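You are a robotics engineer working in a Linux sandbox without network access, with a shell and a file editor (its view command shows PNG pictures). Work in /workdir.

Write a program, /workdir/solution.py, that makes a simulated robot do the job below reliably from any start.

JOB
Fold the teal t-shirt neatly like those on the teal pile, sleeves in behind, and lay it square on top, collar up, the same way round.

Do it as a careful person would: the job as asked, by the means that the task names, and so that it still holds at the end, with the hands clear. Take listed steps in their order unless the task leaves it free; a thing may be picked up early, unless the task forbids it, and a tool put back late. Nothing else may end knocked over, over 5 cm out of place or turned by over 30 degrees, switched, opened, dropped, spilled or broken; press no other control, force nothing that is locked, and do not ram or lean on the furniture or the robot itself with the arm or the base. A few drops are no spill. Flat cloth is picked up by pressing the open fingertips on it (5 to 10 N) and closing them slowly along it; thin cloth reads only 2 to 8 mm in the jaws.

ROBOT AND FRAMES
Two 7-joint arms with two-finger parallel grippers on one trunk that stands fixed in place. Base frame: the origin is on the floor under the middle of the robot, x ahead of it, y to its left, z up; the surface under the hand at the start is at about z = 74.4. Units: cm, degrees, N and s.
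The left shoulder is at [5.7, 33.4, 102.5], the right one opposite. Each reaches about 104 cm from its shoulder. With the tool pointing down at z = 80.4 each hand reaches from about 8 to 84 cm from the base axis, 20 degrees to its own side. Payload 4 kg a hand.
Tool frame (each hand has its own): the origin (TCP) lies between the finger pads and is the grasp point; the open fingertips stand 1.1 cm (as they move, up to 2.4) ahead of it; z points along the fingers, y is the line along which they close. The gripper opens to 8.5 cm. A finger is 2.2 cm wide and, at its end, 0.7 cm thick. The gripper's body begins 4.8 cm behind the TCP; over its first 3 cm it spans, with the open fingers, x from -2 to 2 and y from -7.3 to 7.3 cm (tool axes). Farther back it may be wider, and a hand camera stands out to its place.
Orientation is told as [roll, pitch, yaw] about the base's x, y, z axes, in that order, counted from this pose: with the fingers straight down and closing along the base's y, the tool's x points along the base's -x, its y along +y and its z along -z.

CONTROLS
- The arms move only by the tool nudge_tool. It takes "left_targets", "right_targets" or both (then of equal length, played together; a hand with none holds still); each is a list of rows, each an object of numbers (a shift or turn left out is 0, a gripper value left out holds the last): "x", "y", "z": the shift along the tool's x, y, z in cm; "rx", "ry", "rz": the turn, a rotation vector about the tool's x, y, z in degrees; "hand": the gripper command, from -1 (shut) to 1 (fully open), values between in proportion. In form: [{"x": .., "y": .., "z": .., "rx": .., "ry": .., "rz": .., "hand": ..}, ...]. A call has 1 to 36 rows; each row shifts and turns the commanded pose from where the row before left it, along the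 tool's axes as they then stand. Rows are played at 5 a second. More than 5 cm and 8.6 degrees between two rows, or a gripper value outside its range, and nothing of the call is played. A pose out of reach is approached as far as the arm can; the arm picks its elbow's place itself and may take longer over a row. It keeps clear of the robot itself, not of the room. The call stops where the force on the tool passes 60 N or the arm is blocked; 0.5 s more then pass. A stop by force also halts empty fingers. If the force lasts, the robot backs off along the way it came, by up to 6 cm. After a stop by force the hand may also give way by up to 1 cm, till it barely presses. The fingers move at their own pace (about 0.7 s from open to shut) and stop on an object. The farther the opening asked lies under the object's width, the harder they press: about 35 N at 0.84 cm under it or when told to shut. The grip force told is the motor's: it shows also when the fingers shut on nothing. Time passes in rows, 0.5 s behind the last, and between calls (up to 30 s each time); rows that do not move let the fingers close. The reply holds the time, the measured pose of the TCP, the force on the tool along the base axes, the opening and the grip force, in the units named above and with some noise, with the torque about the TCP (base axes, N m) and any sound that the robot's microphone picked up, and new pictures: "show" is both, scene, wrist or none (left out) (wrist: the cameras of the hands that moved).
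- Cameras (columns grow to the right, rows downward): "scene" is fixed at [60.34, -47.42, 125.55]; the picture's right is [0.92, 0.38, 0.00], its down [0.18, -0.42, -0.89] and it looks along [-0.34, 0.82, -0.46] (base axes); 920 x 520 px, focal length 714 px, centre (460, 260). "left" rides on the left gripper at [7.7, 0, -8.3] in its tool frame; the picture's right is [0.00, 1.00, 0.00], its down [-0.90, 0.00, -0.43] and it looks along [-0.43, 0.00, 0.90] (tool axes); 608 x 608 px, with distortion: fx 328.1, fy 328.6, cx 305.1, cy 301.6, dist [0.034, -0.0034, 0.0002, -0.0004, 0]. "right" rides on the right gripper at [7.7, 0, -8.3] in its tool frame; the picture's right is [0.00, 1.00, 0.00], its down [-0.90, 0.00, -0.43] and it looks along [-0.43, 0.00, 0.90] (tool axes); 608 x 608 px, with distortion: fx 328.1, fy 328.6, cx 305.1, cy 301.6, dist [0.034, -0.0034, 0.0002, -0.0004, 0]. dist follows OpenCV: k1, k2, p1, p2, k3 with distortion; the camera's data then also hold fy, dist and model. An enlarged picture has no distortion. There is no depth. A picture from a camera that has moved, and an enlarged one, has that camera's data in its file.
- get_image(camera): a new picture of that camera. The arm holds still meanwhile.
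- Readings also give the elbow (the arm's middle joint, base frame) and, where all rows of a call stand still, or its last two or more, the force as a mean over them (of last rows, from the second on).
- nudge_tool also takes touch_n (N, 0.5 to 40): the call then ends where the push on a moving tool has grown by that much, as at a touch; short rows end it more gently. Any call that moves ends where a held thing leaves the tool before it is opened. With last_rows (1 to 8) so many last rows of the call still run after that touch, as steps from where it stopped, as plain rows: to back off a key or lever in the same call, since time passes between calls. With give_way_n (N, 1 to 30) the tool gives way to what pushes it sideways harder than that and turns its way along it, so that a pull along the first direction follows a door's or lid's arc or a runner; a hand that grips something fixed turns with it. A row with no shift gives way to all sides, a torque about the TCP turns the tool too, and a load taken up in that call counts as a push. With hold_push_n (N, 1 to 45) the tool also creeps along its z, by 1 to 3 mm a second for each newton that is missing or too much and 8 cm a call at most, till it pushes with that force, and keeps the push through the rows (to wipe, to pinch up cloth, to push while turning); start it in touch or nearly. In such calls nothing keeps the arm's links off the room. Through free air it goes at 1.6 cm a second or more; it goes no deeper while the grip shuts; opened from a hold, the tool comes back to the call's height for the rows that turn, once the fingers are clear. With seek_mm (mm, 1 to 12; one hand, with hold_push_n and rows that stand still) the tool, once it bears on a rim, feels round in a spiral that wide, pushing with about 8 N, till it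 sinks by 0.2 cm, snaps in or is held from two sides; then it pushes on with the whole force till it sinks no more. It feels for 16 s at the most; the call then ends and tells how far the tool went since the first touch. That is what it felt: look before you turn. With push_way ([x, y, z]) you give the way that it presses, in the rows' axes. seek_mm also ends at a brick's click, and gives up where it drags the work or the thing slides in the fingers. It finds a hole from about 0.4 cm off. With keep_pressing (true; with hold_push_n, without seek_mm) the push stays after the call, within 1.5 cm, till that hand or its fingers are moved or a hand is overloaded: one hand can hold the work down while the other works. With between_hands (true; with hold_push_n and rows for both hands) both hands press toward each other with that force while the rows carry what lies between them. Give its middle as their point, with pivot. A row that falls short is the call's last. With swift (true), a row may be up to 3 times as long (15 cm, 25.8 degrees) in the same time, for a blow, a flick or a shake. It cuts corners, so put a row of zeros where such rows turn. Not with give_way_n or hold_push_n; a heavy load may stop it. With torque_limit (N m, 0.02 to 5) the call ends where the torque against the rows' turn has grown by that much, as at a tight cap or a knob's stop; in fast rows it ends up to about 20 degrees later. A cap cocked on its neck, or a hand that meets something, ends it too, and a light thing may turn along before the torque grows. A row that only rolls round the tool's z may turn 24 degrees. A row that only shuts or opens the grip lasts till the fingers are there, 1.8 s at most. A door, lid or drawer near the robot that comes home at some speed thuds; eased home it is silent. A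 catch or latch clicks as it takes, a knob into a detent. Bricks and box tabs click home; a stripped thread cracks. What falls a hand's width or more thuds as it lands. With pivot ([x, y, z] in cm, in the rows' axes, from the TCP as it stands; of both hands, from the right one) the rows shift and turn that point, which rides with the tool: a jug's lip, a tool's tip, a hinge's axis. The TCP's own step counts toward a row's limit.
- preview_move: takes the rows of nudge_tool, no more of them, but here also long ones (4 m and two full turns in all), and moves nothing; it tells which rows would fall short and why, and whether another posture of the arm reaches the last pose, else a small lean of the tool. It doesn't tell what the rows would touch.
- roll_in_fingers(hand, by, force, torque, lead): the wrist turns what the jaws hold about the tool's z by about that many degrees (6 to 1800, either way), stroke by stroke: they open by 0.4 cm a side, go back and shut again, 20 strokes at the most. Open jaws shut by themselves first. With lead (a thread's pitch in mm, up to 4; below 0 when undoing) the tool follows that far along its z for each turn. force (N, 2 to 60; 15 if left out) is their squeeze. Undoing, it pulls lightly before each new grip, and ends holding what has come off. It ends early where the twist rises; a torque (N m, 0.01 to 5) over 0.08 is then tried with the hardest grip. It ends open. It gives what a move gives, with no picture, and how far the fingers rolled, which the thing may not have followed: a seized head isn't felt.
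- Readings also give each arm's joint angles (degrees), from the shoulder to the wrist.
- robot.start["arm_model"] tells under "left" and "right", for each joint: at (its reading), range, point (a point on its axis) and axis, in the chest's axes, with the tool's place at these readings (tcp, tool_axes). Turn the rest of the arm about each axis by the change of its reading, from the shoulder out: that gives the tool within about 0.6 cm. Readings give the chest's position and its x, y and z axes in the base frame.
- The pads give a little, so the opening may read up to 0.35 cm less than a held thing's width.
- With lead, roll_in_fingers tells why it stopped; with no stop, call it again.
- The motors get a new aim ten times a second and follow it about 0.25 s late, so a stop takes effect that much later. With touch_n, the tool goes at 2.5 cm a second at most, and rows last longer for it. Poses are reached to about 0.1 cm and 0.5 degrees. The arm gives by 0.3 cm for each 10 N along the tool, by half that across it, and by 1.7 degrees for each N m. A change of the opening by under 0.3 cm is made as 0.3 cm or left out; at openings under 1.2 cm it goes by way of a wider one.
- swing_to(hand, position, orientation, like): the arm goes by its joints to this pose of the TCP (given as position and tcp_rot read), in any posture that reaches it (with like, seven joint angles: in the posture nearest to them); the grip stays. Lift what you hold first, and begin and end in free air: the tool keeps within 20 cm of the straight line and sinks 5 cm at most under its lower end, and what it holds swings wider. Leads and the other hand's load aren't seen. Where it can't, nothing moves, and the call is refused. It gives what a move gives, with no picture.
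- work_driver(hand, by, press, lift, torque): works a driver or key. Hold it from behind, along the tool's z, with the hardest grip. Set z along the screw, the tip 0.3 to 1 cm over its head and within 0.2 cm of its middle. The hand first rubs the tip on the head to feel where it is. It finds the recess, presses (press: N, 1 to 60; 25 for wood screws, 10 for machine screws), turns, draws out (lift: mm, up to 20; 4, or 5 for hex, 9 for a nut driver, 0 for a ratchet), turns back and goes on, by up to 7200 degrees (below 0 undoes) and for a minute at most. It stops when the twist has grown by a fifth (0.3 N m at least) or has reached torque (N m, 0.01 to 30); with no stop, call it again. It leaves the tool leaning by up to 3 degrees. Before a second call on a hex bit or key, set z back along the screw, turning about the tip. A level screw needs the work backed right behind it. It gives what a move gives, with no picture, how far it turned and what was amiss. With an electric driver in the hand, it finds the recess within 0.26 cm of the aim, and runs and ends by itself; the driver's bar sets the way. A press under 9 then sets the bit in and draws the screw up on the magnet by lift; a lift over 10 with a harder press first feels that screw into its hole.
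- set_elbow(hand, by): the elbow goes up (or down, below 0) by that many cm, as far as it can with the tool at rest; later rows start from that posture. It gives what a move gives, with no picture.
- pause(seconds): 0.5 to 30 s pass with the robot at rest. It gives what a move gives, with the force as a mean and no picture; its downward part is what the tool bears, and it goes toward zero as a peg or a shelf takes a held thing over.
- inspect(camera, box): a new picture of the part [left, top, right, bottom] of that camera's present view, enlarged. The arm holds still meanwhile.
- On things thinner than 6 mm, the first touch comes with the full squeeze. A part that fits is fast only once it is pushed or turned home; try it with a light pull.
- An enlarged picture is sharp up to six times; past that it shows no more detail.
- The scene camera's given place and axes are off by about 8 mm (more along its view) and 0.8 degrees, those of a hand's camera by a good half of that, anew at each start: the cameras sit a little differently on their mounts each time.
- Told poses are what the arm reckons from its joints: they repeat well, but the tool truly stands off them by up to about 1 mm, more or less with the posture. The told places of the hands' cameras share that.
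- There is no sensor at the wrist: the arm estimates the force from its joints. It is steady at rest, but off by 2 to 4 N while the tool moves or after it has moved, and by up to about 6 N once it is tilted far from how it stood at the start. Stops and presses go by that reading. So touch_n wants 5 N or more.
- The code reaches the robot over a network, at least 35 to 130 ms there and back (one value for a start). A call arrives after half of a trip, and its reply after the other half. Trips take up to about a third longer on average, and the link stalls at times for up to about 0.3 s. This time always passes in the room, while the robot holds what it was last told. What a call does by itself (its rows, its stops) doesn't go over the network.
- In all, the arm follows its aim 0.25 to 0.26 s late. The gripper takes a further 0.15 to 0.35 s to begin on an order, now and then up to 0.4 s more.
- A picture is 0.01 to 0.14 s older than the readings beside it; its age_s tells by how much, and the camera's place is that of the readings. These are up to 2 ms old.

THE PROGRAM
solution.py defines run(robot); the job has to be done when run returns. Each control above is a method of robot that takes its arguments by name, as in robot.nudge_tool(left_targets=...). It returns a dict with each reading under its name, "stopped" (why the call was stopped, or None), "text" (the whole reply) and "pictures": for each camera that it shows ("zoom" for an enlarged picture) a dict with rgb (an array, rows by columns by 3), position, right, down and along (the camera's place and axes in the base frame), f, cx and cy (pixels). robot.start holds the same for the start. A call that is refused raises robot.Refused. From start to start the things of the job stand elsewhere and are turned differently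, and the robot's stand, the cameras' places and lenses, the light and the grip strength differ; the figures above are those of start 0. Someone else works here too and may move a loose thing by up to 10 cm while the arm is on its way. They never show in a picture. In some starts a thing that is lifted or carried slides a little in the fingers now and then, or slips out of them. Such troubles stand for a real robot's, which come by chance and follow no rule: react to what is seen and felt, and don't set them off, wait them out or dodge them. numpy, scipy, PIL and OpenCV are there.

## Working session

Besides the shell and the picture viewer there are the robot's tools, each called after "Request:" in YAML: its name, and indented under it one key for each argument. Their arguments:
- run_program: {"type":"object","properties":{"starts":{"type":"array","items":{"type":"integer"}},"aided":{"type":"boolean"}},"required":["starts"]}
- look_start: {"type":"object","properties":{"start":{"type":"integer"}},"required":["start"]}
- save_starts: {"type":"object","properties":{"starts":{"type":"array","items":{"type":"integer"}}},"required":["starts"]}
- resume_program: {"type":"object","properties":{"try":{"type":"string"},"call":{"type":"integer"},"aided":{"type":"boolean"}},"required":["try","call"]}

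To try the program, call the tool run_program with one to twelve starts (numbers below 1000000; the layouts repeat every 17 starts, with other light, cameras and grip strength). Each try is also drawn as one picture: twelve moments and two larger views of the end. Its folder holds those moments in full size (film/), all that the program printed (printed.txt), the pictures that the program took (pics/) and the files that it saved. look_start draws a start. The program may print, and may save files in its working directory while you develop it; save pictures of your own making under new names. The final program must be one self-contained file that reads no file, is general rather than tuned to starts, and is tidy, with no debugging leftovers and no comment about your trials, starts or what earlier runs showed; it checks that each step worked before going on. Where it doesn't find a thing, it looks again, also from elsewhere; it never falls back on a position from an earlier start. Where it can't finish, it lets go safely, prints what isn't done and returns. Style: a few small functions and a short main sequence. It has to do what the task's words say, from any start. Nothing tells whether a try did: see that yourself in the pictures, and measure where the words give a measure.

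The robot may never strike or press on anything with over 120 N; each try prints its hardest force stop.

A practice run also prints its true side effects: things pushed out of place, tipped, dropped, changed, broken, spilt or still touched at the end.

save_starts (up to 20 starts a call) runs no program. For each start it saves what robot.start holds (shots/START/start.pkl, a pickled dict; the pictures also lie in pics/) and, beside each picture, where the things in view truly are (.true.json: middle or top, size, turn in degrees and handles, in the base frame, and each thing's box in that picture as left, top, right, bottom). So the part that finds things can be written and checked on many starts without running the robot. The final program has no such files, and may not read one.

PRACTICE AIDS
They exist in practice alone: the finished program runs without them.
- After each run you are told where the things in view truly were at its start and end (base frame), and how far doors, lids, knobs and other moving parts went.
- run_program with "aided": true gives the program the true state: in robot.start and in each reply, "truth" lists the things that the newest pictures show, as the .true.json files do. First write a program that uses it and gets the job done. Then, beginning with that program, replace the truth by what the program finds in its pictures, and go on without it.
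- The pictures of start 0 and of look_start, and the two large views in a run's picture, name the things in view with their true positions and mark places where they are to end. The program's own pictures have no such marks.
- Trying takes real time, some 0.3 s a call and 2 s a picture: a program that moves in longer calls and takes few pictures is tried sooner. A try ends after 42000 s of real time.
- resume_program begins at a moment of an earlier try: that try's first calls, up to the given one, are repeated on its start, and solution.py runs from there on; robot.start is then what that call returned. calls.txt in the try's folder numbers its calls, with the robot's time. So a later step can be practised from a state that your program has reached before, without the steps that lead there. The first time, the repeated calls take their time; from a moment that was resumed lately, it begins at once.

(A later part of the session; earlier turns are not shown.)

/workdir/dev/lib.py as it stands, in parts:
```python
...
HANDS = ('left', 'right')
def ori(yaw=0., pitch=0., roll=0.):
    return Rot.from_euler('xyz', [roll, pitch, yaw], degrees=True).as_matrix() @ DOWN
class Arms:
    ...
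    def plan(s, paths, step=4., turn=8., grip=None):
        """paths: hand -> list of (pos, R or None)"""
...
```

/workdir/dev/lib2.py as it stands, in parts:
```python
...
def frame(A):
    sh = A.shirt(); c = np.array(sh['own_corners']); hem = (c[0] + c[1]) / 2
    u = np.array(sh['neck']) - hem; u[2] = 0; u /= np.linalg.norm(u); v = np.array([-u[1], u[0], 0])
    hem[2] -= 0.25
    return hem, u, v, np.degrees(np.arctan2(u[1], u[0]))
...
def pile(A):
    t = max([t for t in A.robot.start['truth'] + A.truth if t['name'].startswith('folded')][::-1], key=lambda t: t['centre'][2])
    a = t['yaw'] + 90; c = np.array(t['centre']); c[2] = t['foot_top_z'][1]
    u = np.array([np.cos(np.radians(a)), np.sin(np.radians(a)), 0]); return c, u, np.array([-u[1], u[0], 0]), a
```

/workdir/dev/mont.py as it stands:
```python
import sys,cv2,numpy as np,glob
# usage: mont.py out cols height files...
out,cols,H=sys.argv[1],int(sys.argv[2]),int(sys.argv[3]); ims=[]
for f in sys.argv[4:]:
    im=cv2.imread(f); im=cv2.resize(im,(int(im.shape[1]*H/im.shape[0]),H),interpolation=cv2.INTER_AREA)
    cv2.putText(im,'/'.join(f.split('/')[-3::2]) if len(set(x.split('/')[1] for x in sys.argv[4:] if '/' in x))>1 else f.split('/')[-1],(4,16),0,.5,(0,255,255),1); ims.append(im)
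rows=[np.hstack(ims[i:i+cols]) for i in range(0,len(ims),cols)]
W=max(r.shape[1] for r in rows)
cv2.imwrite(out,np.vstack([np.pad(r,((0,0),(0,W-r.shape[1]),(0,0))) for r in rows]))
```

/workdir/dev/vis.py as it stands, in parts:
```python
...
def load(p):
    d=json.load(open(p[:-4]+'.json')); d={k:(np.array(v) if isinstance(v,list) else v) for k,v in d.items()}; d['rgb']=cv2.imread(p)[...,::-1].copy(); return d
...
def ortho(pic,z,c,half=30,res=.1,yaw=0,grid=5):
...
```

```bash
cd /workdir; for s in 9 16 6 7; do echo == $s; head -17 runs/005_start$s/printed.txt | sed 's/F\[[^]]*\]//g' | cut -c1-230; done; ls runs/005_start7/pics | grep png | tr '\n' ' '; ls runs/005_start6/pics | grep png | tr '\n' ' '
```

```text
== 9
mode c
far left 64.41579013632811
go         t=3.4 l [62.27, 21.83, 75.76] [0.1, 0.1, 1.6]  w3.47 g0 | r [33.82, 21.16, 75.74] [-0.1, 0.1, 1.3]  w3.56 g0 | 
pinch      t=11.1 l [62.34, 21.79, 75.71] [0.0, -0.3, 1.4]  w0.44 g7 | r [33.95, 21.33, 75.67] [0.1, -0.3, 1.6]  w0.37 g26 | 
go         t=15.7 l [62.41, 16.33, 81.54] [0.1, 0.0, 1.3]  w0.44 g7 | r [33.92, 14.83, 82.1] [-0.2, 0.0, 1.6]  w0.37 g26 | 
go         t=17.9 l [62.33, 21.9, 76.09] [-0.2, -0.1, 1.3]  w0.48 g8 | r [33.77, 21.18, 76.05] [-0.2, -0.2, 1.6]  w0.37 g26 | 
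open       t=19.7 l [62.31, 21.91, 76.02] [-0.2, -0.1, 1.3]  w2.48 g0 | r [33.78, 21.16, 76.0] [-0.1, -0.1, 1.6]  w2.48 g0 | 
go         t=20.9 l [62.39, 21.86, 82.43] [-0.2, -0.2, 1.3]  w2.48 g0 | r [33.81, 21.1, 82.44] [-0.1, -0.1, 1.6]  w2.48 g0 | 
   TRUE own [[0.4, 5.5, 0.2], [0.3, -13.3, 0.2], [31.0, -21.0, 0.2], [30.9, 12.7, 0.1]] neck [38.6  2.   0.2] outer [[0.3, -13.3, 0.2], [31.0, -21.0, 0.2], [37.0, 9.6, 0.8], [0.6, 10.1, 0.2]] top 2.3 0.81
far left 63.321190741898576
go         t=22.6 l [62.56, 12.3, 81.46] [0.2, 0.0, 1.3]  w3.47 g0 | r [34.1, 10.61, 81.4] [0.0, 0.1, 1.1]  w3.47 g0 | 
pinch      t=25.2 l [62.56, 12.34, 80.35] [0.1, 0.0, 1.3]  w0.00 g21 | r [34.09, 10.66, 80.66] [0.0, 0.1, 1.2]  w0.00 g21 | 
go         t=26.0 l [62.56, 11.71, 80.12] [0.2, 0.0, 1.3]  w0.00 g21 | r [34.05, 9.4, 80.05] [0.0, 0.0, 1.1]  w0.00 g21 | 
go         t=27.8 l [62.65, 9.47, 78.17] [0.2, 0.0, 1.3]  w0.00 g21 | r [34.21, 8.32, 77.61] [0.0, 0.1, 1.2]  w0.00 g21 | 
open       t=29.2 l [62.6, 9.45, 78.12] [0.1, 0.0, 1.3]  w2.48 g0 | r [34.19, 8.32, 77.6] [0.0, 0.1, 1.2]  w2.48 g0 | 
go         t=30.1 l [62.6, 8.91, 79.09] [0.2, 0.0, 1.3]  w2.48 g0 | r [34.19, 8.31, 77.6] [0.0, 0.1, 1.1]  w2.48 g0 | 
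   TRUE own [[0.4, 5.5, 0.2], [0.3, -13.3, 0.2], [31.0, -21.0, 0.2], [30.9, 12.7, 0.1]] neck [38.6  2.   0.2] outer [[0.3, -13.3, 0.2], [31.0, -21.0, 0.2], [37.0, 9.6, 0.8], [0.6, 10.1, 0.2]] top 2.3 0.81
== 16
mode a2
far right 68.77297392609522
go         t=3.6 l [35.48, -1.32, 86.63] [-0.1, 0.1, 13.1]  w3.47 g0 | r [58.52, -6.28, 86.91] [0.0, 0.0, 12.3]  w3.54 g0 | 
pinch      t=5.9 l [35.48, -1.3, 85.88] [-0.2, 0.0, 13.1]  w0.00 g27 | r [58.47, -6.43, 85.27] [0.0, 0.0, 12.3]  w0.00 g24 | 
go         t=6.9 l [35.65, -2.87, 83.41] [-0.1, 0.0, 13.1]  w0.00 g26 | r [59.48, -4.27, 84.18] [0.0, 0.0, 12.3]  w0.00 g24 | 
go         t=7.6 l [35.63, -2.9, 83.45] [-0.2, 0.0, 13.1]  w0.00 g26 | r [59.47, -4.31, 84.2] [0.0, 0.0, 12.3]  w0.00 g23 | stopped in row 1 (left hand): the arm was blocked (arm near the other arm); the commanded pose is now the 
open       t=8.9 l [35.63, -2.91, 83.45] [-0.2, 0.0, 13.1]  w2.48 g0 | r [59.48, -4.32, 84.2] [0.0, 0.0, 12.3]  w2.48 g0 | 
go         t=9.7 l [35.45, -2.74, 83.33] [-0.2, 0.0, 13.1]  w2.48 g0 | r [59.52, -4.2, 84.2] [0.0, 0.0, 12.3]  w2.48 g0 | 
   TRUE own [[-0.1, 15.1, 0.2], [0.1, -15.1, 0.3], [30.7, -23.0, 0.3], [30.5, 23.1, 0.3]] neck [38.5 -0.   0.2] outer [[-0.1, 15.1, 0.2], [0.1, -15.1, 0.3], [30.7, -23.0, 0.3], [30.5, 23.1, 0.3]] top 0.9 1.0
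far right 69.5572419190538
go         t=11.0 l [35.59, -3.45, 83.21] [-0.2, 0.0, 13.1]  w3.47 g0 | r [61.09, -5.7, 83.58] [0.0, 0.0, 13.2]  w3.47 g0 | 
pinch      t=13.6 l [35.61, -3.47, 82.25] [-0.2, 0.0, 13.1]  w0.00 g27 | r [61.06, -5.74, 81.83] [-0.1, 0.0, 13.2]  w0.00 g27 | 
go         t=14.3 l [35.73, -3.86, 82.14] [-0.2, 0.0, 13.1]  w0.00 g27 | r [61.94, -6.2, 81.51] [0.0, 0.1, 13.2]  w0.00 g26 | 
go         t=15.1 l [35.78, -3.95, 82.15] [-0.3, 0.0, 13.1]  w0.00 g26 | r [61.99, -6.2, 81.59] [0.0, 0.0, 13.2]  w0.00 g26 | stopped in row 2 (left hand): the arm was blocked (arm near the other arm); the commanded pose is now th
open       t=16.5 l [35.79, -3.95, 82.15] [-0.3, 0.0, 13.1]  w2.48 g0 | r [61.99, -6.2, 81.6] [0.0, 0.0, 13.2]  w2.48 g0 | 
go         t=17.2 l [35.96, -4.44, 82.16] [-0.3, 0.0, 13.1]  w2.48 g0 | r [62.81, -6.85, 81.76] [0.0, 0.0, 13.3]  w2.48 g0 | 
   TRUE own [[-0.1, 15.1, 0.2], [0.1, -15.1, 0.3], [30.7, -23.0, 0.3], [30.5, 23.1, 0.3]] neck [38.5 -0.   0.2] outer [[-0.1, 15.1, 0.2], [0.1, -15.1, 0.3], [30.7, -23.0, 0.3], [30.5, 23.1, 0.3]] top 0.9 1.0
== 6
mode b
far left 70.78300331829998
go         t=3.4 l [66.98, 11.77, 76.44] [-0.2, -0.1, -9.0]  w3.55 g0 | r [38.94, 16.41, 76.49] [-0.2, -0.1, -9.4]  w3.55 g0 | 
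pinch      t=11.5 l [67.13, 11.77, 76.36] [0.1, -0.1, -9.3]  w0.38 g16 | r [39.0, 16.47, 76.42] [0.3, -0.4, -9.3]  w0.45 g13 | 
go         t=13.9 l [64.77, -1.85, 89.96] [0.2, 0.1, -9.2]  w0.38 g15 | r [36.65, 2.53, 90.38] [0.0, -0.1, -9.2]  w0.38 g12 | 
go         t=17.2 l [67.06, 11.75, 76.8] [0.0, 0.1, -9.3]  w0.38 g16 | r [38.91, 16.44, 76.74] [-0.3, 0.0, -9.2]  w0.45 g12 | 
open       t=18.4 l [67.03, 11.74, 76.67] [0.1, 0.1, -9.3]  w2.50 g0 | r [38.89, 16.45, 76.64] [-0.3, 0.0, -9.2]  w2.53 g0 | 
go         t=19.5 l [67.06, 11.86, 83.08] [0.0, 0.1, -9.3]  w2.50 g0 | r [38.92, 16.38, 83.14] [-0.1, -0.1, -9.3]  w2.53 g0 | 
   TRUE own [[0.3, 4.7, 0.2], [0.4, -13.5, 0.3], [30.9, -21.3, 0.2], [29.5, -1.5, 0.1]] neck [38.4  1.8  0.2] outer [[0.4, -13.5, 0.3], [30.9, -21.3, 0.2], [36.8, 9.9, 0.5], [0.4, 9.6, 1.3]] top 2.2 0.8
far left 69.72227005155447
go         t=21.5 l [64.5, -4.16, 76.46] [0.1, 0.1, -9.3]  w3.49 g0 | r [36.26, 0.4, 76.41] [0.0, 0.2, -9.3]  w3.52 g0 | 
pinch      t=29.6 l [64.6, -4.21, 76.34] [-0.3, -0.2, -9.3]  w0.38 g12 | r [36.38, 0.45, 76.4] [0.3, -0.1, -9.3]  w0.38 g14 | 
go         t=32.0 l [66.45, 9.59, 90.15] [-0.4, 0.0, -9.3]  w0.38 g11 | r [38.41, 14.16, 90.18] [0.1, 0.1, -9.3]  w0.35 g14 | 
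go         t=35.3 l [64.77, -2.6, 76.7] [-0.1, -0.1, -9.2]  w0.38 g12 | r [36.53, 1.71, 76.86] [0.3, 0.0, -9.3]  w0.35 g15 | 
open       t=36.7 l [64.76, -2.64, 76.65] [-0.1, -0.1, -9.2]  w2.50 g0 | r [36.55, 1.74, 76.7] [-0.1, 0.3, -9.3]  w2.50 g0 | 
go         t=37.8 l [64.62, -2.91, 83.05] [-0.1, -0.1, -9.2]  w2.50 g0 | r [36.54, 1.63, 83.16] [0.1, 0.2, -9.2]  w2.50 g0 | 
   TRUE own [[0.4, 4.8, 0.2], [2.5, -6.8, 0.2], [31.1, 4.0, 0.6], [29.2, -2.4, 0.1]] neck [38.1  0.4  0.6] outer [[1.6, -8.1, 1.4], [36.9, -6.8, 0.5], [36.5, 9.4, 0.1], [0.8, 10.2, 0.9]] top 2.7 0.54
== 7
mode a
far left 67.29338083334348
go         t=3.5 l [63.38, 17.19, 77.41] [0.0, 0.1, -0.9]  w3.55 g0 | r [34.87, 17.54, 77.4] [0.0, 0.0, -0.6]  w3.48 g0 | 
pinch      t=11.3 l [63.52, 17.16, 77.25] [0.0, -0.1, -1.0]  w0.40 g10 | r [35.01, 17.69, 77.26] [0.1, -0.1, -0.9]  w0.36 g29 | 
go         t=13.6 l [63.13, 3.22, 90.82] [0.1, 0.1, -0.9]  w0.40 g10 | r [34.63, 3.45, 91.04] [0.0, 0.1, -0.8]  w0.36 g30 | 
go         t=17.2 l [63.49, 17.25, 77.71] [-0.1, 0.1, -0.9]  w0.40 g10 | r [35.01, 17.63, 77.68] [-0.1, 0.0, -0.8]  w0.36 g30 | 
open       t=18.3 l [63.49, 17.24, 77.59] [-0.1, 0.1, -0.9]  w2.52 g0 | r [34.9, 17.62, 77.52] [-0.1, 0.0, -0.8]  w2.48 g0 | 
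go         t=19.6 l [63.36, 17.14, 84.05] [-0.1, 0.1, -0.9]  w2.52 g0 | r [34.99, 17.57, 84.03] [-0.1, 0.0, -0.8]  w2.48 g0 | 
   TRUE own [[0.3, 4.6, 0.2], [0.2, -13.2, 0.3], [30.9, -21.1, 0.2], [29.4, -1.6, 0.1]] neck [38.4  1.9  0.2] outer [[0.4, 9.5, 1.3], [0.2, -13.2, 0.3], [30.9, -21.1, 0.2], [36.9, 10.2, 0.9]] top 2.4 0.8
far left 66.12625581322749
go         t=21.6 l [63.27, 1.1, 77.41] [-0.1, 0.0, -0.9]  w3.52 g0 | r [34.64, 1.5, 77.32] [0.1, 0.1, -0.8]  w3.48 g0 | 
pinch      t=29.3 l [63.38, 1.01, 77.24] [0.2, -0.3, -0.9]  w0.43 g11 | r [34.71, 1.59, 77.25] [0.3, 0.1, -0.8]  w0.36 g10 | 
go         t=31.6 l [63.27, 15.16, 90.9] [0.3, 0.0, -0.9]  w0.40 g10 | r [34.79, 15.46, 91.16] [0.1, 0.3, -0.8]  w0.36 g8 | 
go         t=35.0 l [63.29, 2.5, 77.57] [0.4, -0.1, -0.8]  w0.40 g10 | r [34.85, 2.88, 77.72] [0.3, 0.2, -0.8]  w0.36 g8 | 
open       t=36.4 l [63.3, 2.45, 77.51] [0.4, -0.1, -0.9]  w2.52 g0 | r [34.8, 2.81, 77.64] [0.3, 0.2, -0.8]  w2.48 g0 | 
go         t=37.5 l [63.21, 2.38, 84.0] [0.4, -0.1, -0.9]  w2.52 g0 | r [34.67, 2.79, 84.0] [0.3, 0.2, -0.8]  w2.48 g0 | 
   TRUE own [[0.3, 4.9, 0.2], [1.7, -4.0, 0.2], [30.7, 4.3, 0.5], [29.0, -2.2, 0.1]] neck [38.1  0.8  0.2] outer [[0.5, 9.6, 1.3], [1.2, -7.8, 1.1], [37.2, -7.4, 1.6], [37.0, 9.3, 0.9]] top 2.3 0.55
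000_left.png 000_right.png 000_scene.png 008_scene.png 016_scene.png 020_right.png 020_scene.png 021_left.png 022_right.png 022_scene.png 023_left.png 024_right.png 024_scene.png 025_left.png 026_right.png 026_scene.png 027_right.png 027_scene.png 029_right.png 029_scene.png 000_left.png 000_right.png 000_scene.png 008_scene.png 016_scene.png 021_left.png 021_right.png 021_scene.png 022_left.png 022_right.png 022_scene.png 023_left.png 023_right.png 023_scene.png 025_left.png 025_right.png 025_scene.png 
```

```bash
cd /workdir; R=runs/005_start7/pics; python3 dev/mont.py /tmp/a.png 3 420 $R/022_scene.png $R/021_left.png $R/023_left.png $R/024_scene.png $R/024_right.png $R/025_left.png $R/026_scene.png $R/027_right.png $R/029_right.png; R=runs/005_start6/pics; python3 dev/mont.py /tmp/b.png 3 420 $R/021_*.png $R/022_*.png $R/025_*.png
```

```text
(no output)
```

View /tmp/a.png

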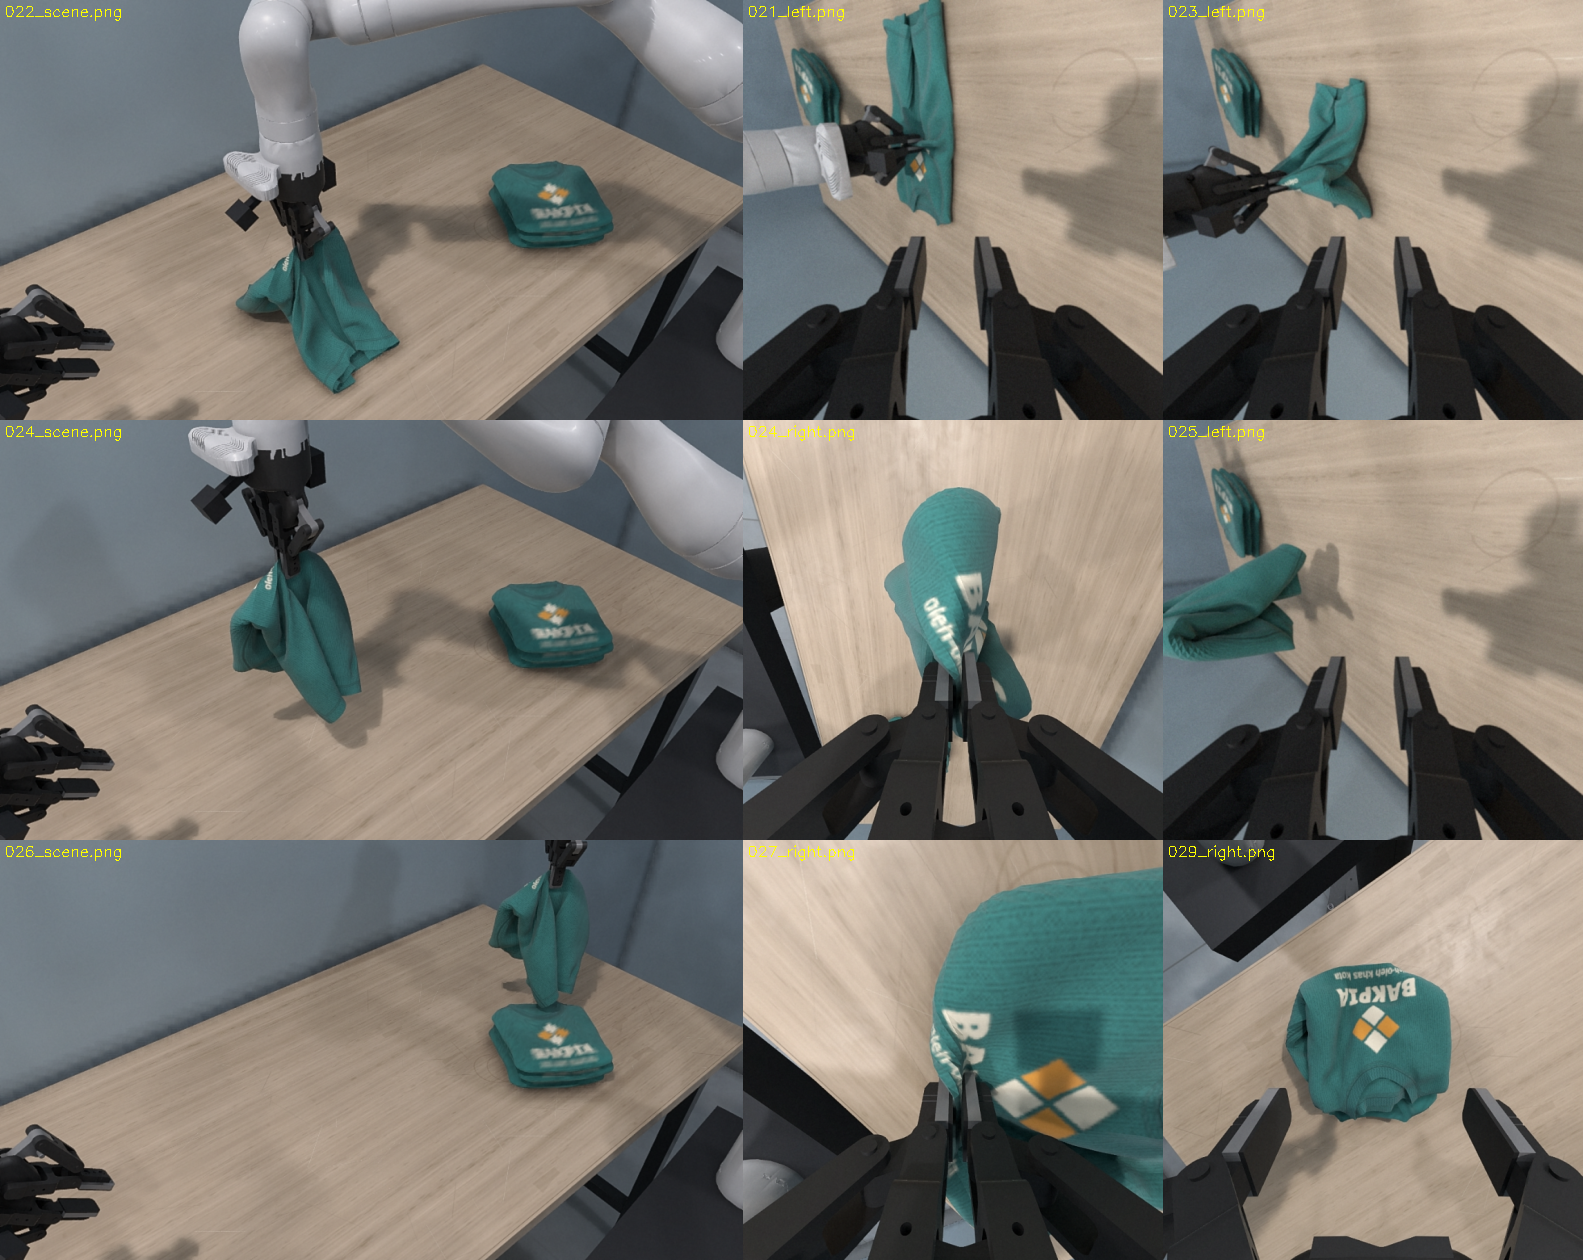

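View /tmp/b.png

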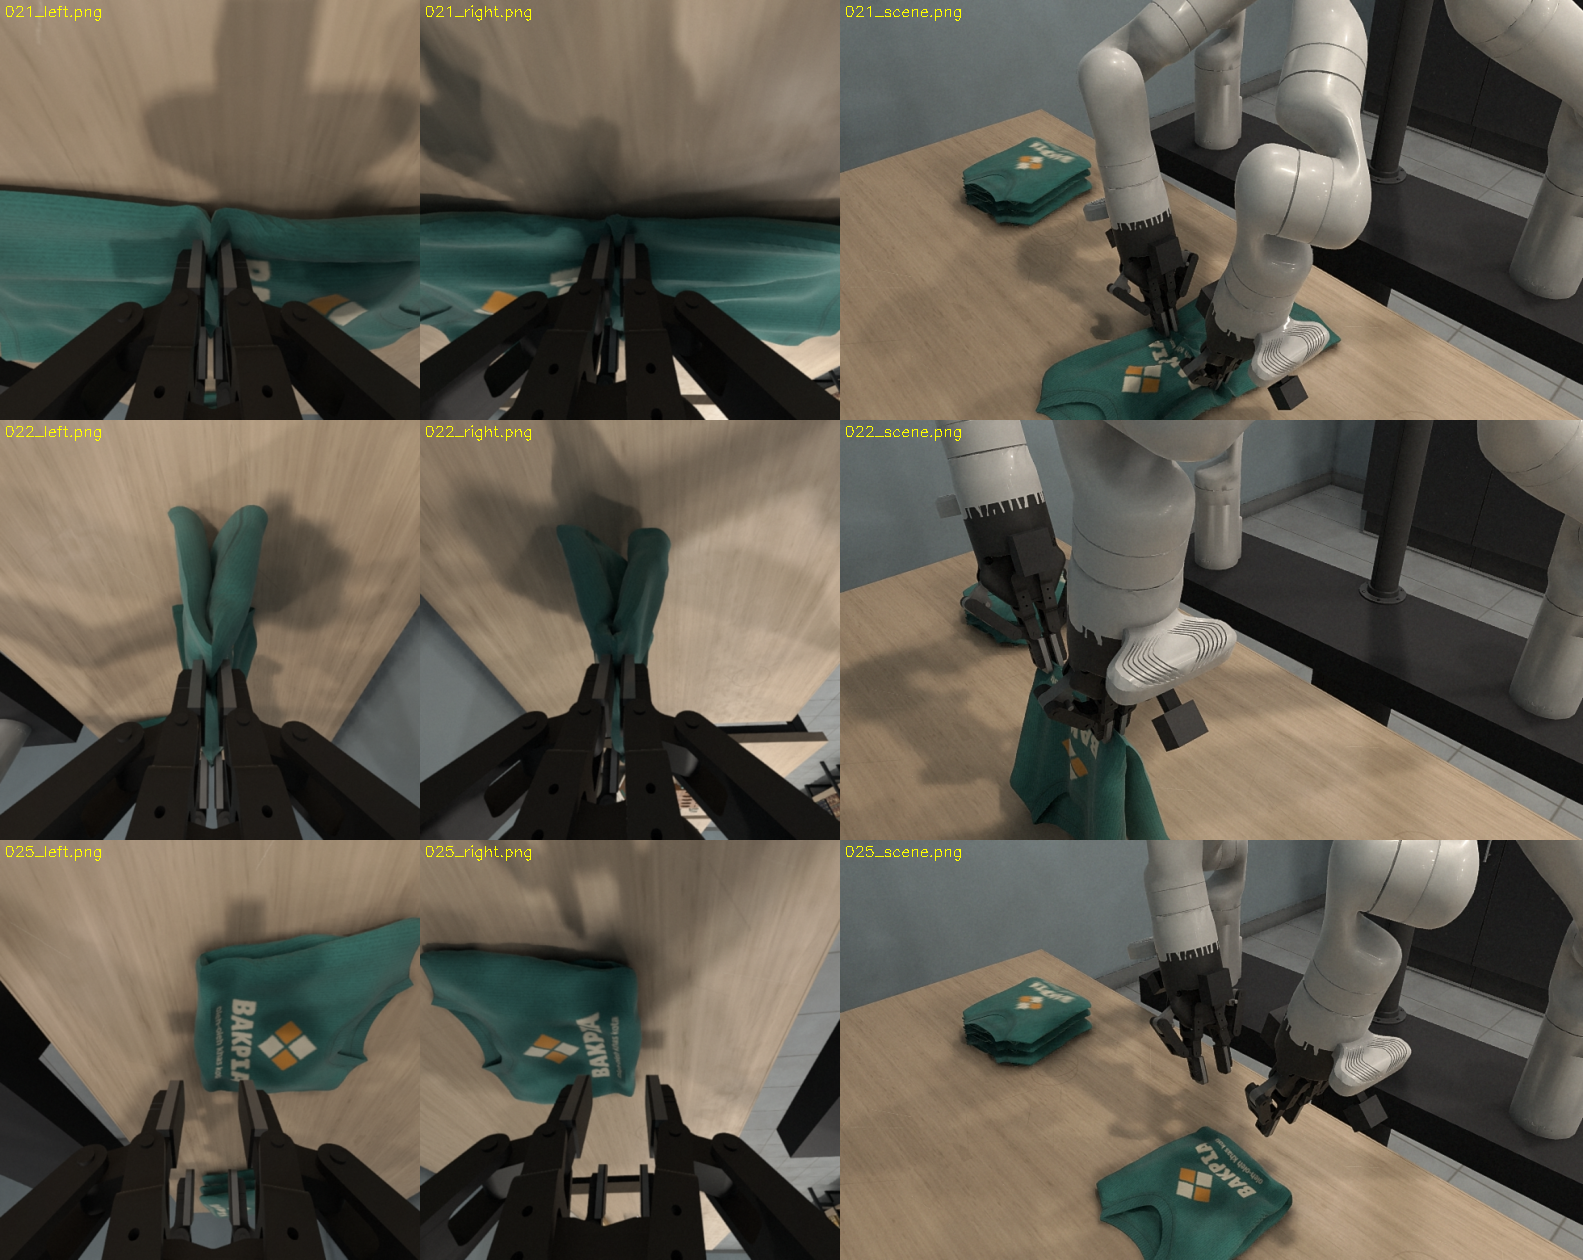

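```bash
cd /workdir; python3 dev/mont.py /tmp/a.png 3 520 runs/004_start8/pics/004_right.png runs/004_start8/pics/011_right.png runs/004_start12/pics/004_right.png runs/004_start12/pics/011_right.png runs/004_start12/pics/004_left.png runs/004_start8/pics/014_right.png
```

```text
(no output)
```

View /tmp/a.png

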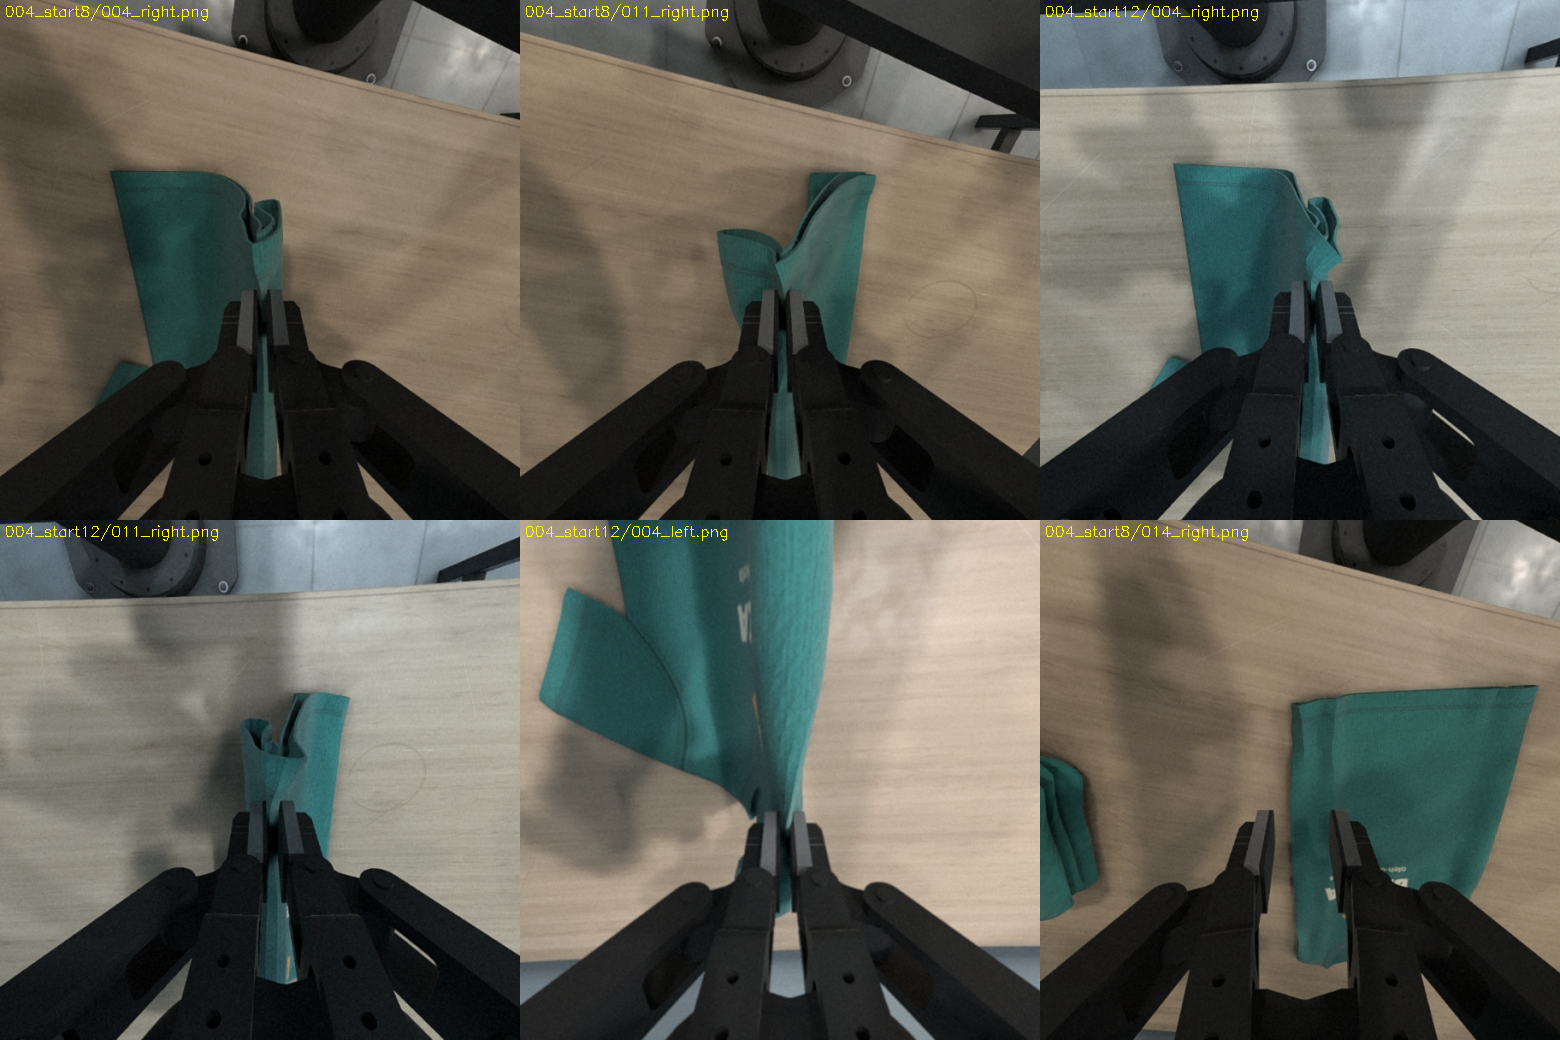

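```bash
cd /workdir; cat > dev/e4.py <<'E'
def about(axis, deg): return Rot.from_rotvec(np.asarray(axis) * deg, degrees=True).as_matrix()
def prev(A, paths, tag):
    rows = A.plan(paths, 500, 500); t = time.time()
    try:
        r = A.robot.preview_move(**{h + '_targets': rows[h] for h in rows})
        print(tag, '%.1fs' % (time.time() - t), {k: v for k, v in r.items() if k not in ('text', 'pictures')} if not hasattr(A, 'seen') else '', '::', r['text'][:700].replace('\n', ' / ')); A.seen = 1
    except A.robot.Refused as e: print(tag, 'REFUSED', e)
def run(robot):
    A = Arms(robot); F = frame(A); hem, u, v, yaw = F
    print([robot.start[h + '_joint angles'] for h in HANDS], [robot.start[h + '_elbow'] for h in HANDS])
    for far, near in (HANDS, HANDS[::-1]):
        for tn, tf in ((0, 0), (20, 0), (25, 15)):
            S = {'left': 1, 'right': -1}
            P = {far: hem + 33.5 * u, near: hem + 3 * u}; R = {far: ori(yaw, -tf), near: ori(yaw, -tn)}
            paths = {h: [(P[h] + 14 * S[h] * v + 15 * Z, R[h])] + [(P[h] + a * v + b * Z, R[h]) for a, b in ((9, 8), (9, 2.5), (-5, 17), (9, 3), (-7, 8), (-7, 2.5), (7, 17), (-6, 3))] for h in HANDS}
            prev(A, paths, f'far={far} tn={tn} tf={tf}')
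    c, pu, pv, pa = pile(A)
    for tl, tr in ((45, 15), (35, 35), (30, 20), (20, 20)):
        paths = {}
        for h, s, t in (('left', 1, tl), ('right', -1, tr)):
            P = hem + 19.5 * u + 7.5 * s * v; R = ori(yaw + 90 * s, t); Q = c + 7.5 * s * pv; R2 = about(pv, -60) @ ori(pa + 90 * s, t)
            paths[h] = [(P + 10 * s * v + 12 * Z, R), (P + 2.5 * Z, R), (P + 10 * u + 28 * Z, about(v, -60) @ R), (Q + 12 * pu + 22 * Z, R2), (Q - 11 * pu + 2.5 * Z, R2)]
        prev(A, paths, f'half {tl} {tr}')
    print(robot.pause(seconds=0.5)['time_s'])
E
cat dev/lib.py dev/lib2.py dev/e4.py > solution.py
python3 -c "
import sys; sys.path.insert(0,'dev')
from vis import *
ims=[]
for s,z in ((7,74.55),(9,72.95),(15,74.3),(16,73.5),(0,74.4),(4,74.0)):
    ims.append(ortho(load(f'shots/{s}/pics/000_scene.png'),z,(0,0),120,.3,0,20)[:430])
cv2.imwrite('/tmp/a.png',np.vstack([np.hstack(ims[i:i+2]) for i in (0,2,4)])[...,::-1])"
```

```text
(no output)
```

Request:
run_program:
  starts: [4,9,13,16]
  aided: true

```text
start 4: the program ran to its end; ended at 2 s after 11 calls; force stops 0; side effects: none; picture: runs/006_start4/film.png
truly, at the start (base frame, cm): teal t-shirt middle [51.9, -9.6, 74.3], its own corners (two of the hem, then the upper outer ends) [[30.7, 4.4, 74.2], [32.2, -25.7, 74.3], [63.2, -32.1, 74.3], [60.8, 13.9, 74.3]], the middle of its top edge [69.9, -8.7, 74.2], 100% lying open; folded teal t-shirt middle [44.8, -51.5, 79.1], turned -116.0 degrees; folded teal t-shirt middle [44.0, -52.2, 77.1], turned -114.0 degrees; folded teal t-shirt middle [44.8, -51.8, 75.0], turned -117.0 degrees
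truly, at the end (base frame, cm): teal t-shirt middle [51.9, -9.6, 74.3], its own corners (two of the hem, then the upper outer ends) [[30.7, 4.4, 74.2], [32.2, -25.7, 74.3], [63.2, -32.1, 74.3], [60.8, 13.9, 74.3]], the middle of its top edge [69.9, -8.7, 74.2], 100% lying open; folded teal t-shirt middle [44.8, -51.5, 79.1], turned -116.0 degrees; folded teal t-shirt middle [44.0, -52.2, 77.1], turned -114.0 degrees; folded teal t-shirt middle [44.8, -51.8, 75.0], turned -117.0 degrees
its end (1 is at the shoulder); short by 2.0 cm and 2.0 degrees; no clear posture reaches the last pose from here; it does with the tool turned by [-14.0, -1.0, -6.0] degrees about the base axes)
far=right tn=0 tf=0 0.7s  :: left hand would fall short: row 4 (row 4: the arm would meet the other arm; short by 19.1 cm and 0.0 degrees; another posture of the arm reaches the last pose) / right hand would fall short: row 2, 3, 4, 5, 8 (row 2: the arm would meet the other arm; short by 9.9 cm and 0.0 degrees; another posture of the arm reaches the last pose)
far=right tn=20 tf=0 0.9s  :: left hand would fall short: row 4, 5 (row 4: the arm would meet the other arm; short by 19.2 cm and 0.0 degrees; another posture of the arm reaches the last pose) / right hand would fall short: row 2, 3, 4, 5, 8 (row 2: the arm would meet the other arm; short by 6.4 cm and 0.0 degrees; another posture of the arm reaches the last pose)
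far=right tn=25 tf=15 0.9s  :: left hand would fall short: row 4 (row 4: the arm would meet the other arm; short by 17.0 cm and 0.0 degrees; another posture of the arm reaches the last pose) / right hand would fall short: row 2, 3, 4 (row 2: the arm would meet the other arm; short by 3.3 cm and 0.0 degrees; another posture of the arm reaches the last pose)
half 45 15 0.4s  :: right hand would fall short: row 1, 2, 3, 4, 5 (row 1: joint 6, 7 at its end (1 is at the shoulder); short by 6.2 cm and 28.0 degrees; no clear posture reaches the last pose from here; it does with the tool turned by [7.0, 8.0, 11.0] degrees about the base axes)
half 35 35 0.4s  :: right hand would fall short: row 1, 2, 3 (row 1: joint 6, 7 at its end (1 is at the shoulder); short by 6.1 cm and 28.0 degrees; another posture of the arm reaches the last pose)
half 30 20 0.5s  :: right hand would fall short: row 1, 2, 3, 4, 5 (row 1: joint 6, 7 at its end (1 is at the shoulder); short by 6.2 cm and 28.0 degrees; no clear posture reaches the last pose from here; it does with the tool turned by [6.0, 8.0, 11.0] degrees about the base axes)
half 20 20 1.1s  :: left hand would fall short: row 4 (row 4: the arm would meet the other arm; short by 42.9 cm and 26.0 degrees; another posture of the arm reaches the last pose) / right hand would fall short: row 1, 2, 3, 4, 5 (row 1: joint 6, 7 at its end (1 is at the shoulder); short by 6.1 cm and 27.0 degrees; no clear posture reaches the last pose from here; it does with the tool turned by [6.0, 8.0, 11.0] degrees about the base axes)
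2.1

start 9: the program ran to its end; ended at 2 s after 11 calls; force stops 0; side effects: none; picture: runs/006_start9/film.png
truly, at the start (base frame, cm): teal t-shirt middle [50.6, 12.6, 73.2], its own corners (two of the hem, then the upper outer ends) [[29.7, 27.1, 73.2], [30.4, -3.0, 73.3], [61.2, -10.2, 73.3], [60.1, 35.8, 73.3]], the middle of its top edge [68.6, 13.0, 73.2], 100% lying open; folded teal t-shirt middle [49.1, -27.7, 78.1], turned -68.0 degrees; folded teal t-shirt middle [49.1, -28.0, 76.0], turned -67.0 degrees; folded teal t-shirt middle [49.4, -27.2, 74.0], turned -70.0 degrees
truly, at the end (base frame, cm): teal t-shirt middle [50.6, 12.6, 73.2], its own corners (two of the hem, then the upper outer ends) [[29.7, 27.1, 73.2], [30.4, -3.0, 73.3], [61.2, -10.2, 73.3], [60.1, 35.8, 73.3]], the middle of its top edge [68.6, 13.0, 73.2], 100% lying open; folded teal t-shirt middle [49.1, -27.7, 78.1], turned -68.0 degrees; folded teal t-shirt middle [49.1, -28.0, 76.0], turned -67.0 degrees; folded teal t-shirt middle [49.4, -27.2, 74.0], turned -70.0 degrees
 and 0.0 degrees; another posture of the arm reaches the last pose) / right hand would fall short: row 2 (row 2: the arm would meet the other arm; short by 4.8 cm and 0.0 degrees; another posture of the arm reaches the last pose)
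far=left tn=25 tf=15 1.1s  :: left hand would fall short: row 4 (row 4: the arm would meet the other arm; short by 1.1 cm and 0.0 degrees; another posture of the arm reaches the last pose) / right hand would fall short: row 5 (row 5: the arm would meet the other arm; short by 18.7 cm and 0.0 degrees; another posture of the arm reaches the last pose)
far=right tn=0 tf=0 1.3s  :: right hand would fall short: row 2, 3, 4, 5, 6, 8, 9 (row 2: joint 4 at its end (1 is at the shoulder); short by 10.9 cm and 0.0 degrees; another posture of the arm reaches the last pose)
far=right tn=20 tf=0 1.1s  :: left hand would fall short: row 1, 2, 3, 4, 5, 6 (row 1: joint 4, 7 at its end (1 is at the shoulder); short by 2.1 cm and 2.0 degrees; another posture of the arm reaches the last pose) / right hand would fall short: row 2, 3, 4, 5, 6, 8, 9 (row 2: joint 4 at its end (1 is at the shoulder); short by 10.9 cm and 0.0 degrees; another posture of the arm reaches the last pose)
far=right tn=25 tf=15 1.4s  :: left hand would fall short: row 1, 2, 3, 4, 5, 6, 7, 9 (row 1: joint 4, 7 at its end (1 is at the shoulder); short by 3.9 cm and 4.0 degrees; another posture of the arm reaches the last pose) / right hand would fall short: row 2, 8 (row 2: joint 4 at its end (1 is at the shoulder); short by 0.7 cm and 0.0 degrees; another posture of the arm reaches the last pose)
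half 45 15 0.4s  :: left hand would fall short: row 1, 2, 3, 5 (row 1: joint 6, 7 at its end (1 is at the shoulder); short by 5.2 cm and 26.0 degrees; another posture of the arm reaches the last pose)
half 35 35 0.4s  :: left hand would fall short: row 1, 2, 3, 4, 5 (row 1: joint 6, 7 at its end (1 is at the shoulder); short by 5.5 cm and 26.0 degrees; another posture of the arm reaches the last pose)
half 30 20 0.4s  :: left hand would fall short: row 1, 2, 3, 4, 5 (row 1: joint 6, 7 at its end (1 is at the shoulder); short by 5.6 cm and 27.0 degrees; another posture of the arm reaches the last pose)
half 20 20 0.4s  :: left hand would fall short: row 1, 2, 3, 4, 5 (row 1: joint 6, 7 at its end (1 is at the shoulder); short by 5.7 cm and 26.0 degrees; no clear posture reaches the last pose from here; it does with the tool turned by [-4.0, -12.0, -7.0] degrees about the base axes)
2.4

start 13: the program ran to its end; ended at 2 s after 11 calls; force stops 0; side effects: none; picture: runs/006_start13/film.png
truly, at the start (base frame, cm): teal t-shirt middle [50.8, 16.8, 73.5], its own corners (two of the hem, then the upper outer ends) [[26.8, 25.1, 73.4], [35.8, -3.7, 73.5], [67.3, -2.2, 73.6], [53.6, 41.8, 73.6]], the middle of its top edge [68.0, 22.2, 73.4], 100% lying open; folded teal t-shirt middle [48.1, -23.4, 78.3], turned -111.0 degrees; folded teal t-shirt middle [48.1, -23.7, 74.3], turned -112.0 degrees
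truly, at the end (base frame, cm): teal t-shirt middle [50.8, 16.8, 73.5], its own corners (two of the hem, then the upper outer ends) [[26.8, 25.1, 73.4], [35.8, -3.7, 73.5], [67.3, -2.2, 73.6], [53.6, 41.8, 73.6]], the middle of its top edge [68.0, 22.2, 73.4], 100% lying open; folded teal t-shirt middle [48.1, -23.4, 78.3], turned -111.0 degrees; folded teal t-shirt middle [48.1, -23.7, 74.3], turned -112.0 degrees
es)
far=right tn=20 tf=0 1.1s  :: left hand would fall short: row 1, 2, 3, 5 (row 1: joint 4 at its end (1 is at the shoulder); short by 2.1 cm and 2.0 degrees; another posture of the arm reaches the last pose) / right hand would fall short: row 1, 2, 3, 4, 5, 6, 7, 8, 9 (row 1: joint 4 at its end (1 is at the shoulder); short by 2.3 cm and 1.0 degrees; no clear posture reaches the last pose from here; it does with the tool turned by [27.0, -14.0, 0.0] degrees about the base axes)
far=right tn=25 tf=15 1.4s  :: left hand would fall short: row 1, 2, 3, 4, 5 (row 1: joint 4 at its end (1 is at the shoulder); short by 3.7 cm and 5.0 degrees; another posture of the arm reaches the last pose) / right hand would fall short: row 2, 3, 4, 5, 6, 8, 9 (row 2: joint 4 at its end (1 is at the shoulder); short by 6.1 cm and 0.0 degrees; another posture of the arm reaches the last pose)
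half 45 15 0.6s  :: right hand would fall short: row 5 (row 5: joint 4 at its end (1 is at the shoulder); short by 25.9 cm and 0.0 degrees; no clear posture reaches the last pose from here; it does with the tool turned by [-4.0, -29.0, -4.0] degrees about the base axes)
half 35 35 1.2s  :: left hand would fall short: row 4 (row 4: joint 1, 7 at its end (1 is at the shoulder); short by 1.3 cm and 1.0 degrees; another posture of the arm reaches the last pose) / right hand would fall short: row 5 (row 5: joint 4 at its end (1 is at the shoulder); short by 24.9 cm and 0.0 degrees; no clear posture reaches the last pose from here; it does with the tool turned by [13.0, -24.0, 12.0] degrees about the base axes)
half 30 20 1.2s  :: left hand would fall short: row 4, 5 (row 4: joint 1, 7 at its end (1 is at the shoulder); short by 2.8 cm and 2.0 degrees; another posture of the arm reaches the last pose) / right hand would fall short: row 5 (row 5: joint 4 at its end (1 is at the shoulder); short by 27.3 cm and 0.0 degrees; no clear posture reaches the last pose from here; it does with the tool turned by [-11.0, -17.0, -22.0] degrees about the base axes)
half 20 20 1.1s  :: left hand would fall short: row 4, 5 (row 4: joint 1 at its end (1 is at the shoulder); short by 8.4 cm and 7.0 degrees; another posture of the arm reaches the last pose) / right hand would fall short: row 5 (row 5: joint 4 at its end (1 is at the shoulder); short by 27.3 cm and 0.0 degrees; no clear posture reaches the last pose from here; it does with the tool turned by [-11.0, -17.0, -22.0] degrees about the base axes)
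1.6

start 16: the program ran to its end; ended at 2 s after 11 calls; force stops 0; side effects: none; picture: runs/006_start16/film.png
truly, at the start (base frame, cm): teal t-shirt middle [53.3, -6.3, 73.7], its own corners (two of the hem, then the upper outer ends) [[29.3, 2.2, 73.7], [38.1, -26.6, 73.8], [69.7, -25.4, 73.8], [56.3, 18.7, 73.8]], the middle of its top edge [70.6, -1.1, 73.7], 100% lying open; folded teal t-shirt middle [44.2, -49.6, 78.6], turned -70.0 degrees; folded teal t-shirt middle [44.2, -50.0, 76.5], turned -69.0 degrees; folded teal t-shirt middle [44.5, -49.1, 74.5], turned -71.0 degrees
truly, at the end (base frame, cm): teal t-shirt middle [53.3, -6.3, 73.7], its own corners (two of the hem, then the upper outer ends) [[29.3, 2.2, 73.7], [38.1, -26.6, 73.8], [69.7, -25.4, 73.8], [56.3, 18.7, 73.8]], the middle of its top edge [70.6, -1.1, 73.7], 100% lying open; folded teal t-shirt middle [44.2, -49.6, 78.6], turned -70.0 degrees; folded teal t-shirt middle [44.2, -50.0, 76.5], turned -69.0 degrees; folded teal t-shirt middle [44.5, -49.1, 74.5], turned -71.0 degrees
0.0 degrees; another posture of the arm reaches the last pose)
far=right tn=20 tf=0 0.9s  :: left hand would fall short: row 4, 5 (row 4: the arm would meet the other arm; short by 19.4 cm and 0.0 degrees; another posture of the arm reaches the last pose) / right hand would fall short: row 2, 3, 8 (row 2: the arm would meet the other arm; short by 5.6 cm and 0.0 degrees; another posture of the arm reaches the last pose)
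far=right tn=25 tf=15 1.4s  :: left hand would fall short: row 4, 5 (row 4: the arm would meet the other arm; short by 11.6 cm and 0.0 degrees; another posture of the arm reaches the last pose) / right hand would fall short: row 5, 6 (row 5: the arm would meet the other arm; short by 15.9 cm and 0.0 degrees; another posture of the arm reaches the last pose)
half 45 15 1.6s  :: left hand would fall short: row 5 (row 5: the arm would meet the other arm; short by 12.0 cm and 0.0 degrees; no clear posture reaches the last pose from here; it does with the tool turned by [-14.0, -5.0, -26.0] degrees about the base axes) / right hand would fall short: row 1, 2, 3, 4, 5 (row 1: joint 6, 7 at its end (1 is at the shoulder); short by 8.2 cm and 24.0 degrees; another posture of the arm reaches the last pose)
half 35 35 1.6s  :: left hand would fall short: row 5 (row 5: the arm would meet the other arm; short by 17.0 cm and 0.0 degrees; no clear posture reaches the last pose from here; it does with the tool turned by [-6.0, 16.0, -24.0] degrees about the base axes) / right hand would fall short: row 1, 2, 3, 5 (row 1: joint 6, 7 at its end (1 is at the shoulder); short by 8.8 cm and 28.0 degrees; another posture of the arm reaches the last pose)
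half 30 20 1.5s  :: left hand would fall short: row 5 (row 5: the arm would meet the other arm; short by 24.0 cm and 0.0 degrees; no clear posture reaches the last pose from here; it does with the tool turned by [-8.0, 17.0, -24.0] degrees about the base axes) / right hand would fall short: row 1, 2, 3, 4, 5 (row 1: joint 6, 7 at its end (1 is at the shoulder); short by 8.3 cm and 25.0 degrees; another posture of the arm reaches the last pose)
half 20 20 1.7s  :: left hand would fall short: row 4, 5 (row 4: the arm would meet the robot's body; short by 34.1 cm and 3.0 degrees; no clear posture reaches the last pose from here) / right hand would fall short: row 1, 2, 3, 4 (row 1: joint 6, 7 at its end (1 is at the shoulder); short by 8.3 cm and 25.0 degrees; another posture of the arm reaches the last pose)
1.5
```

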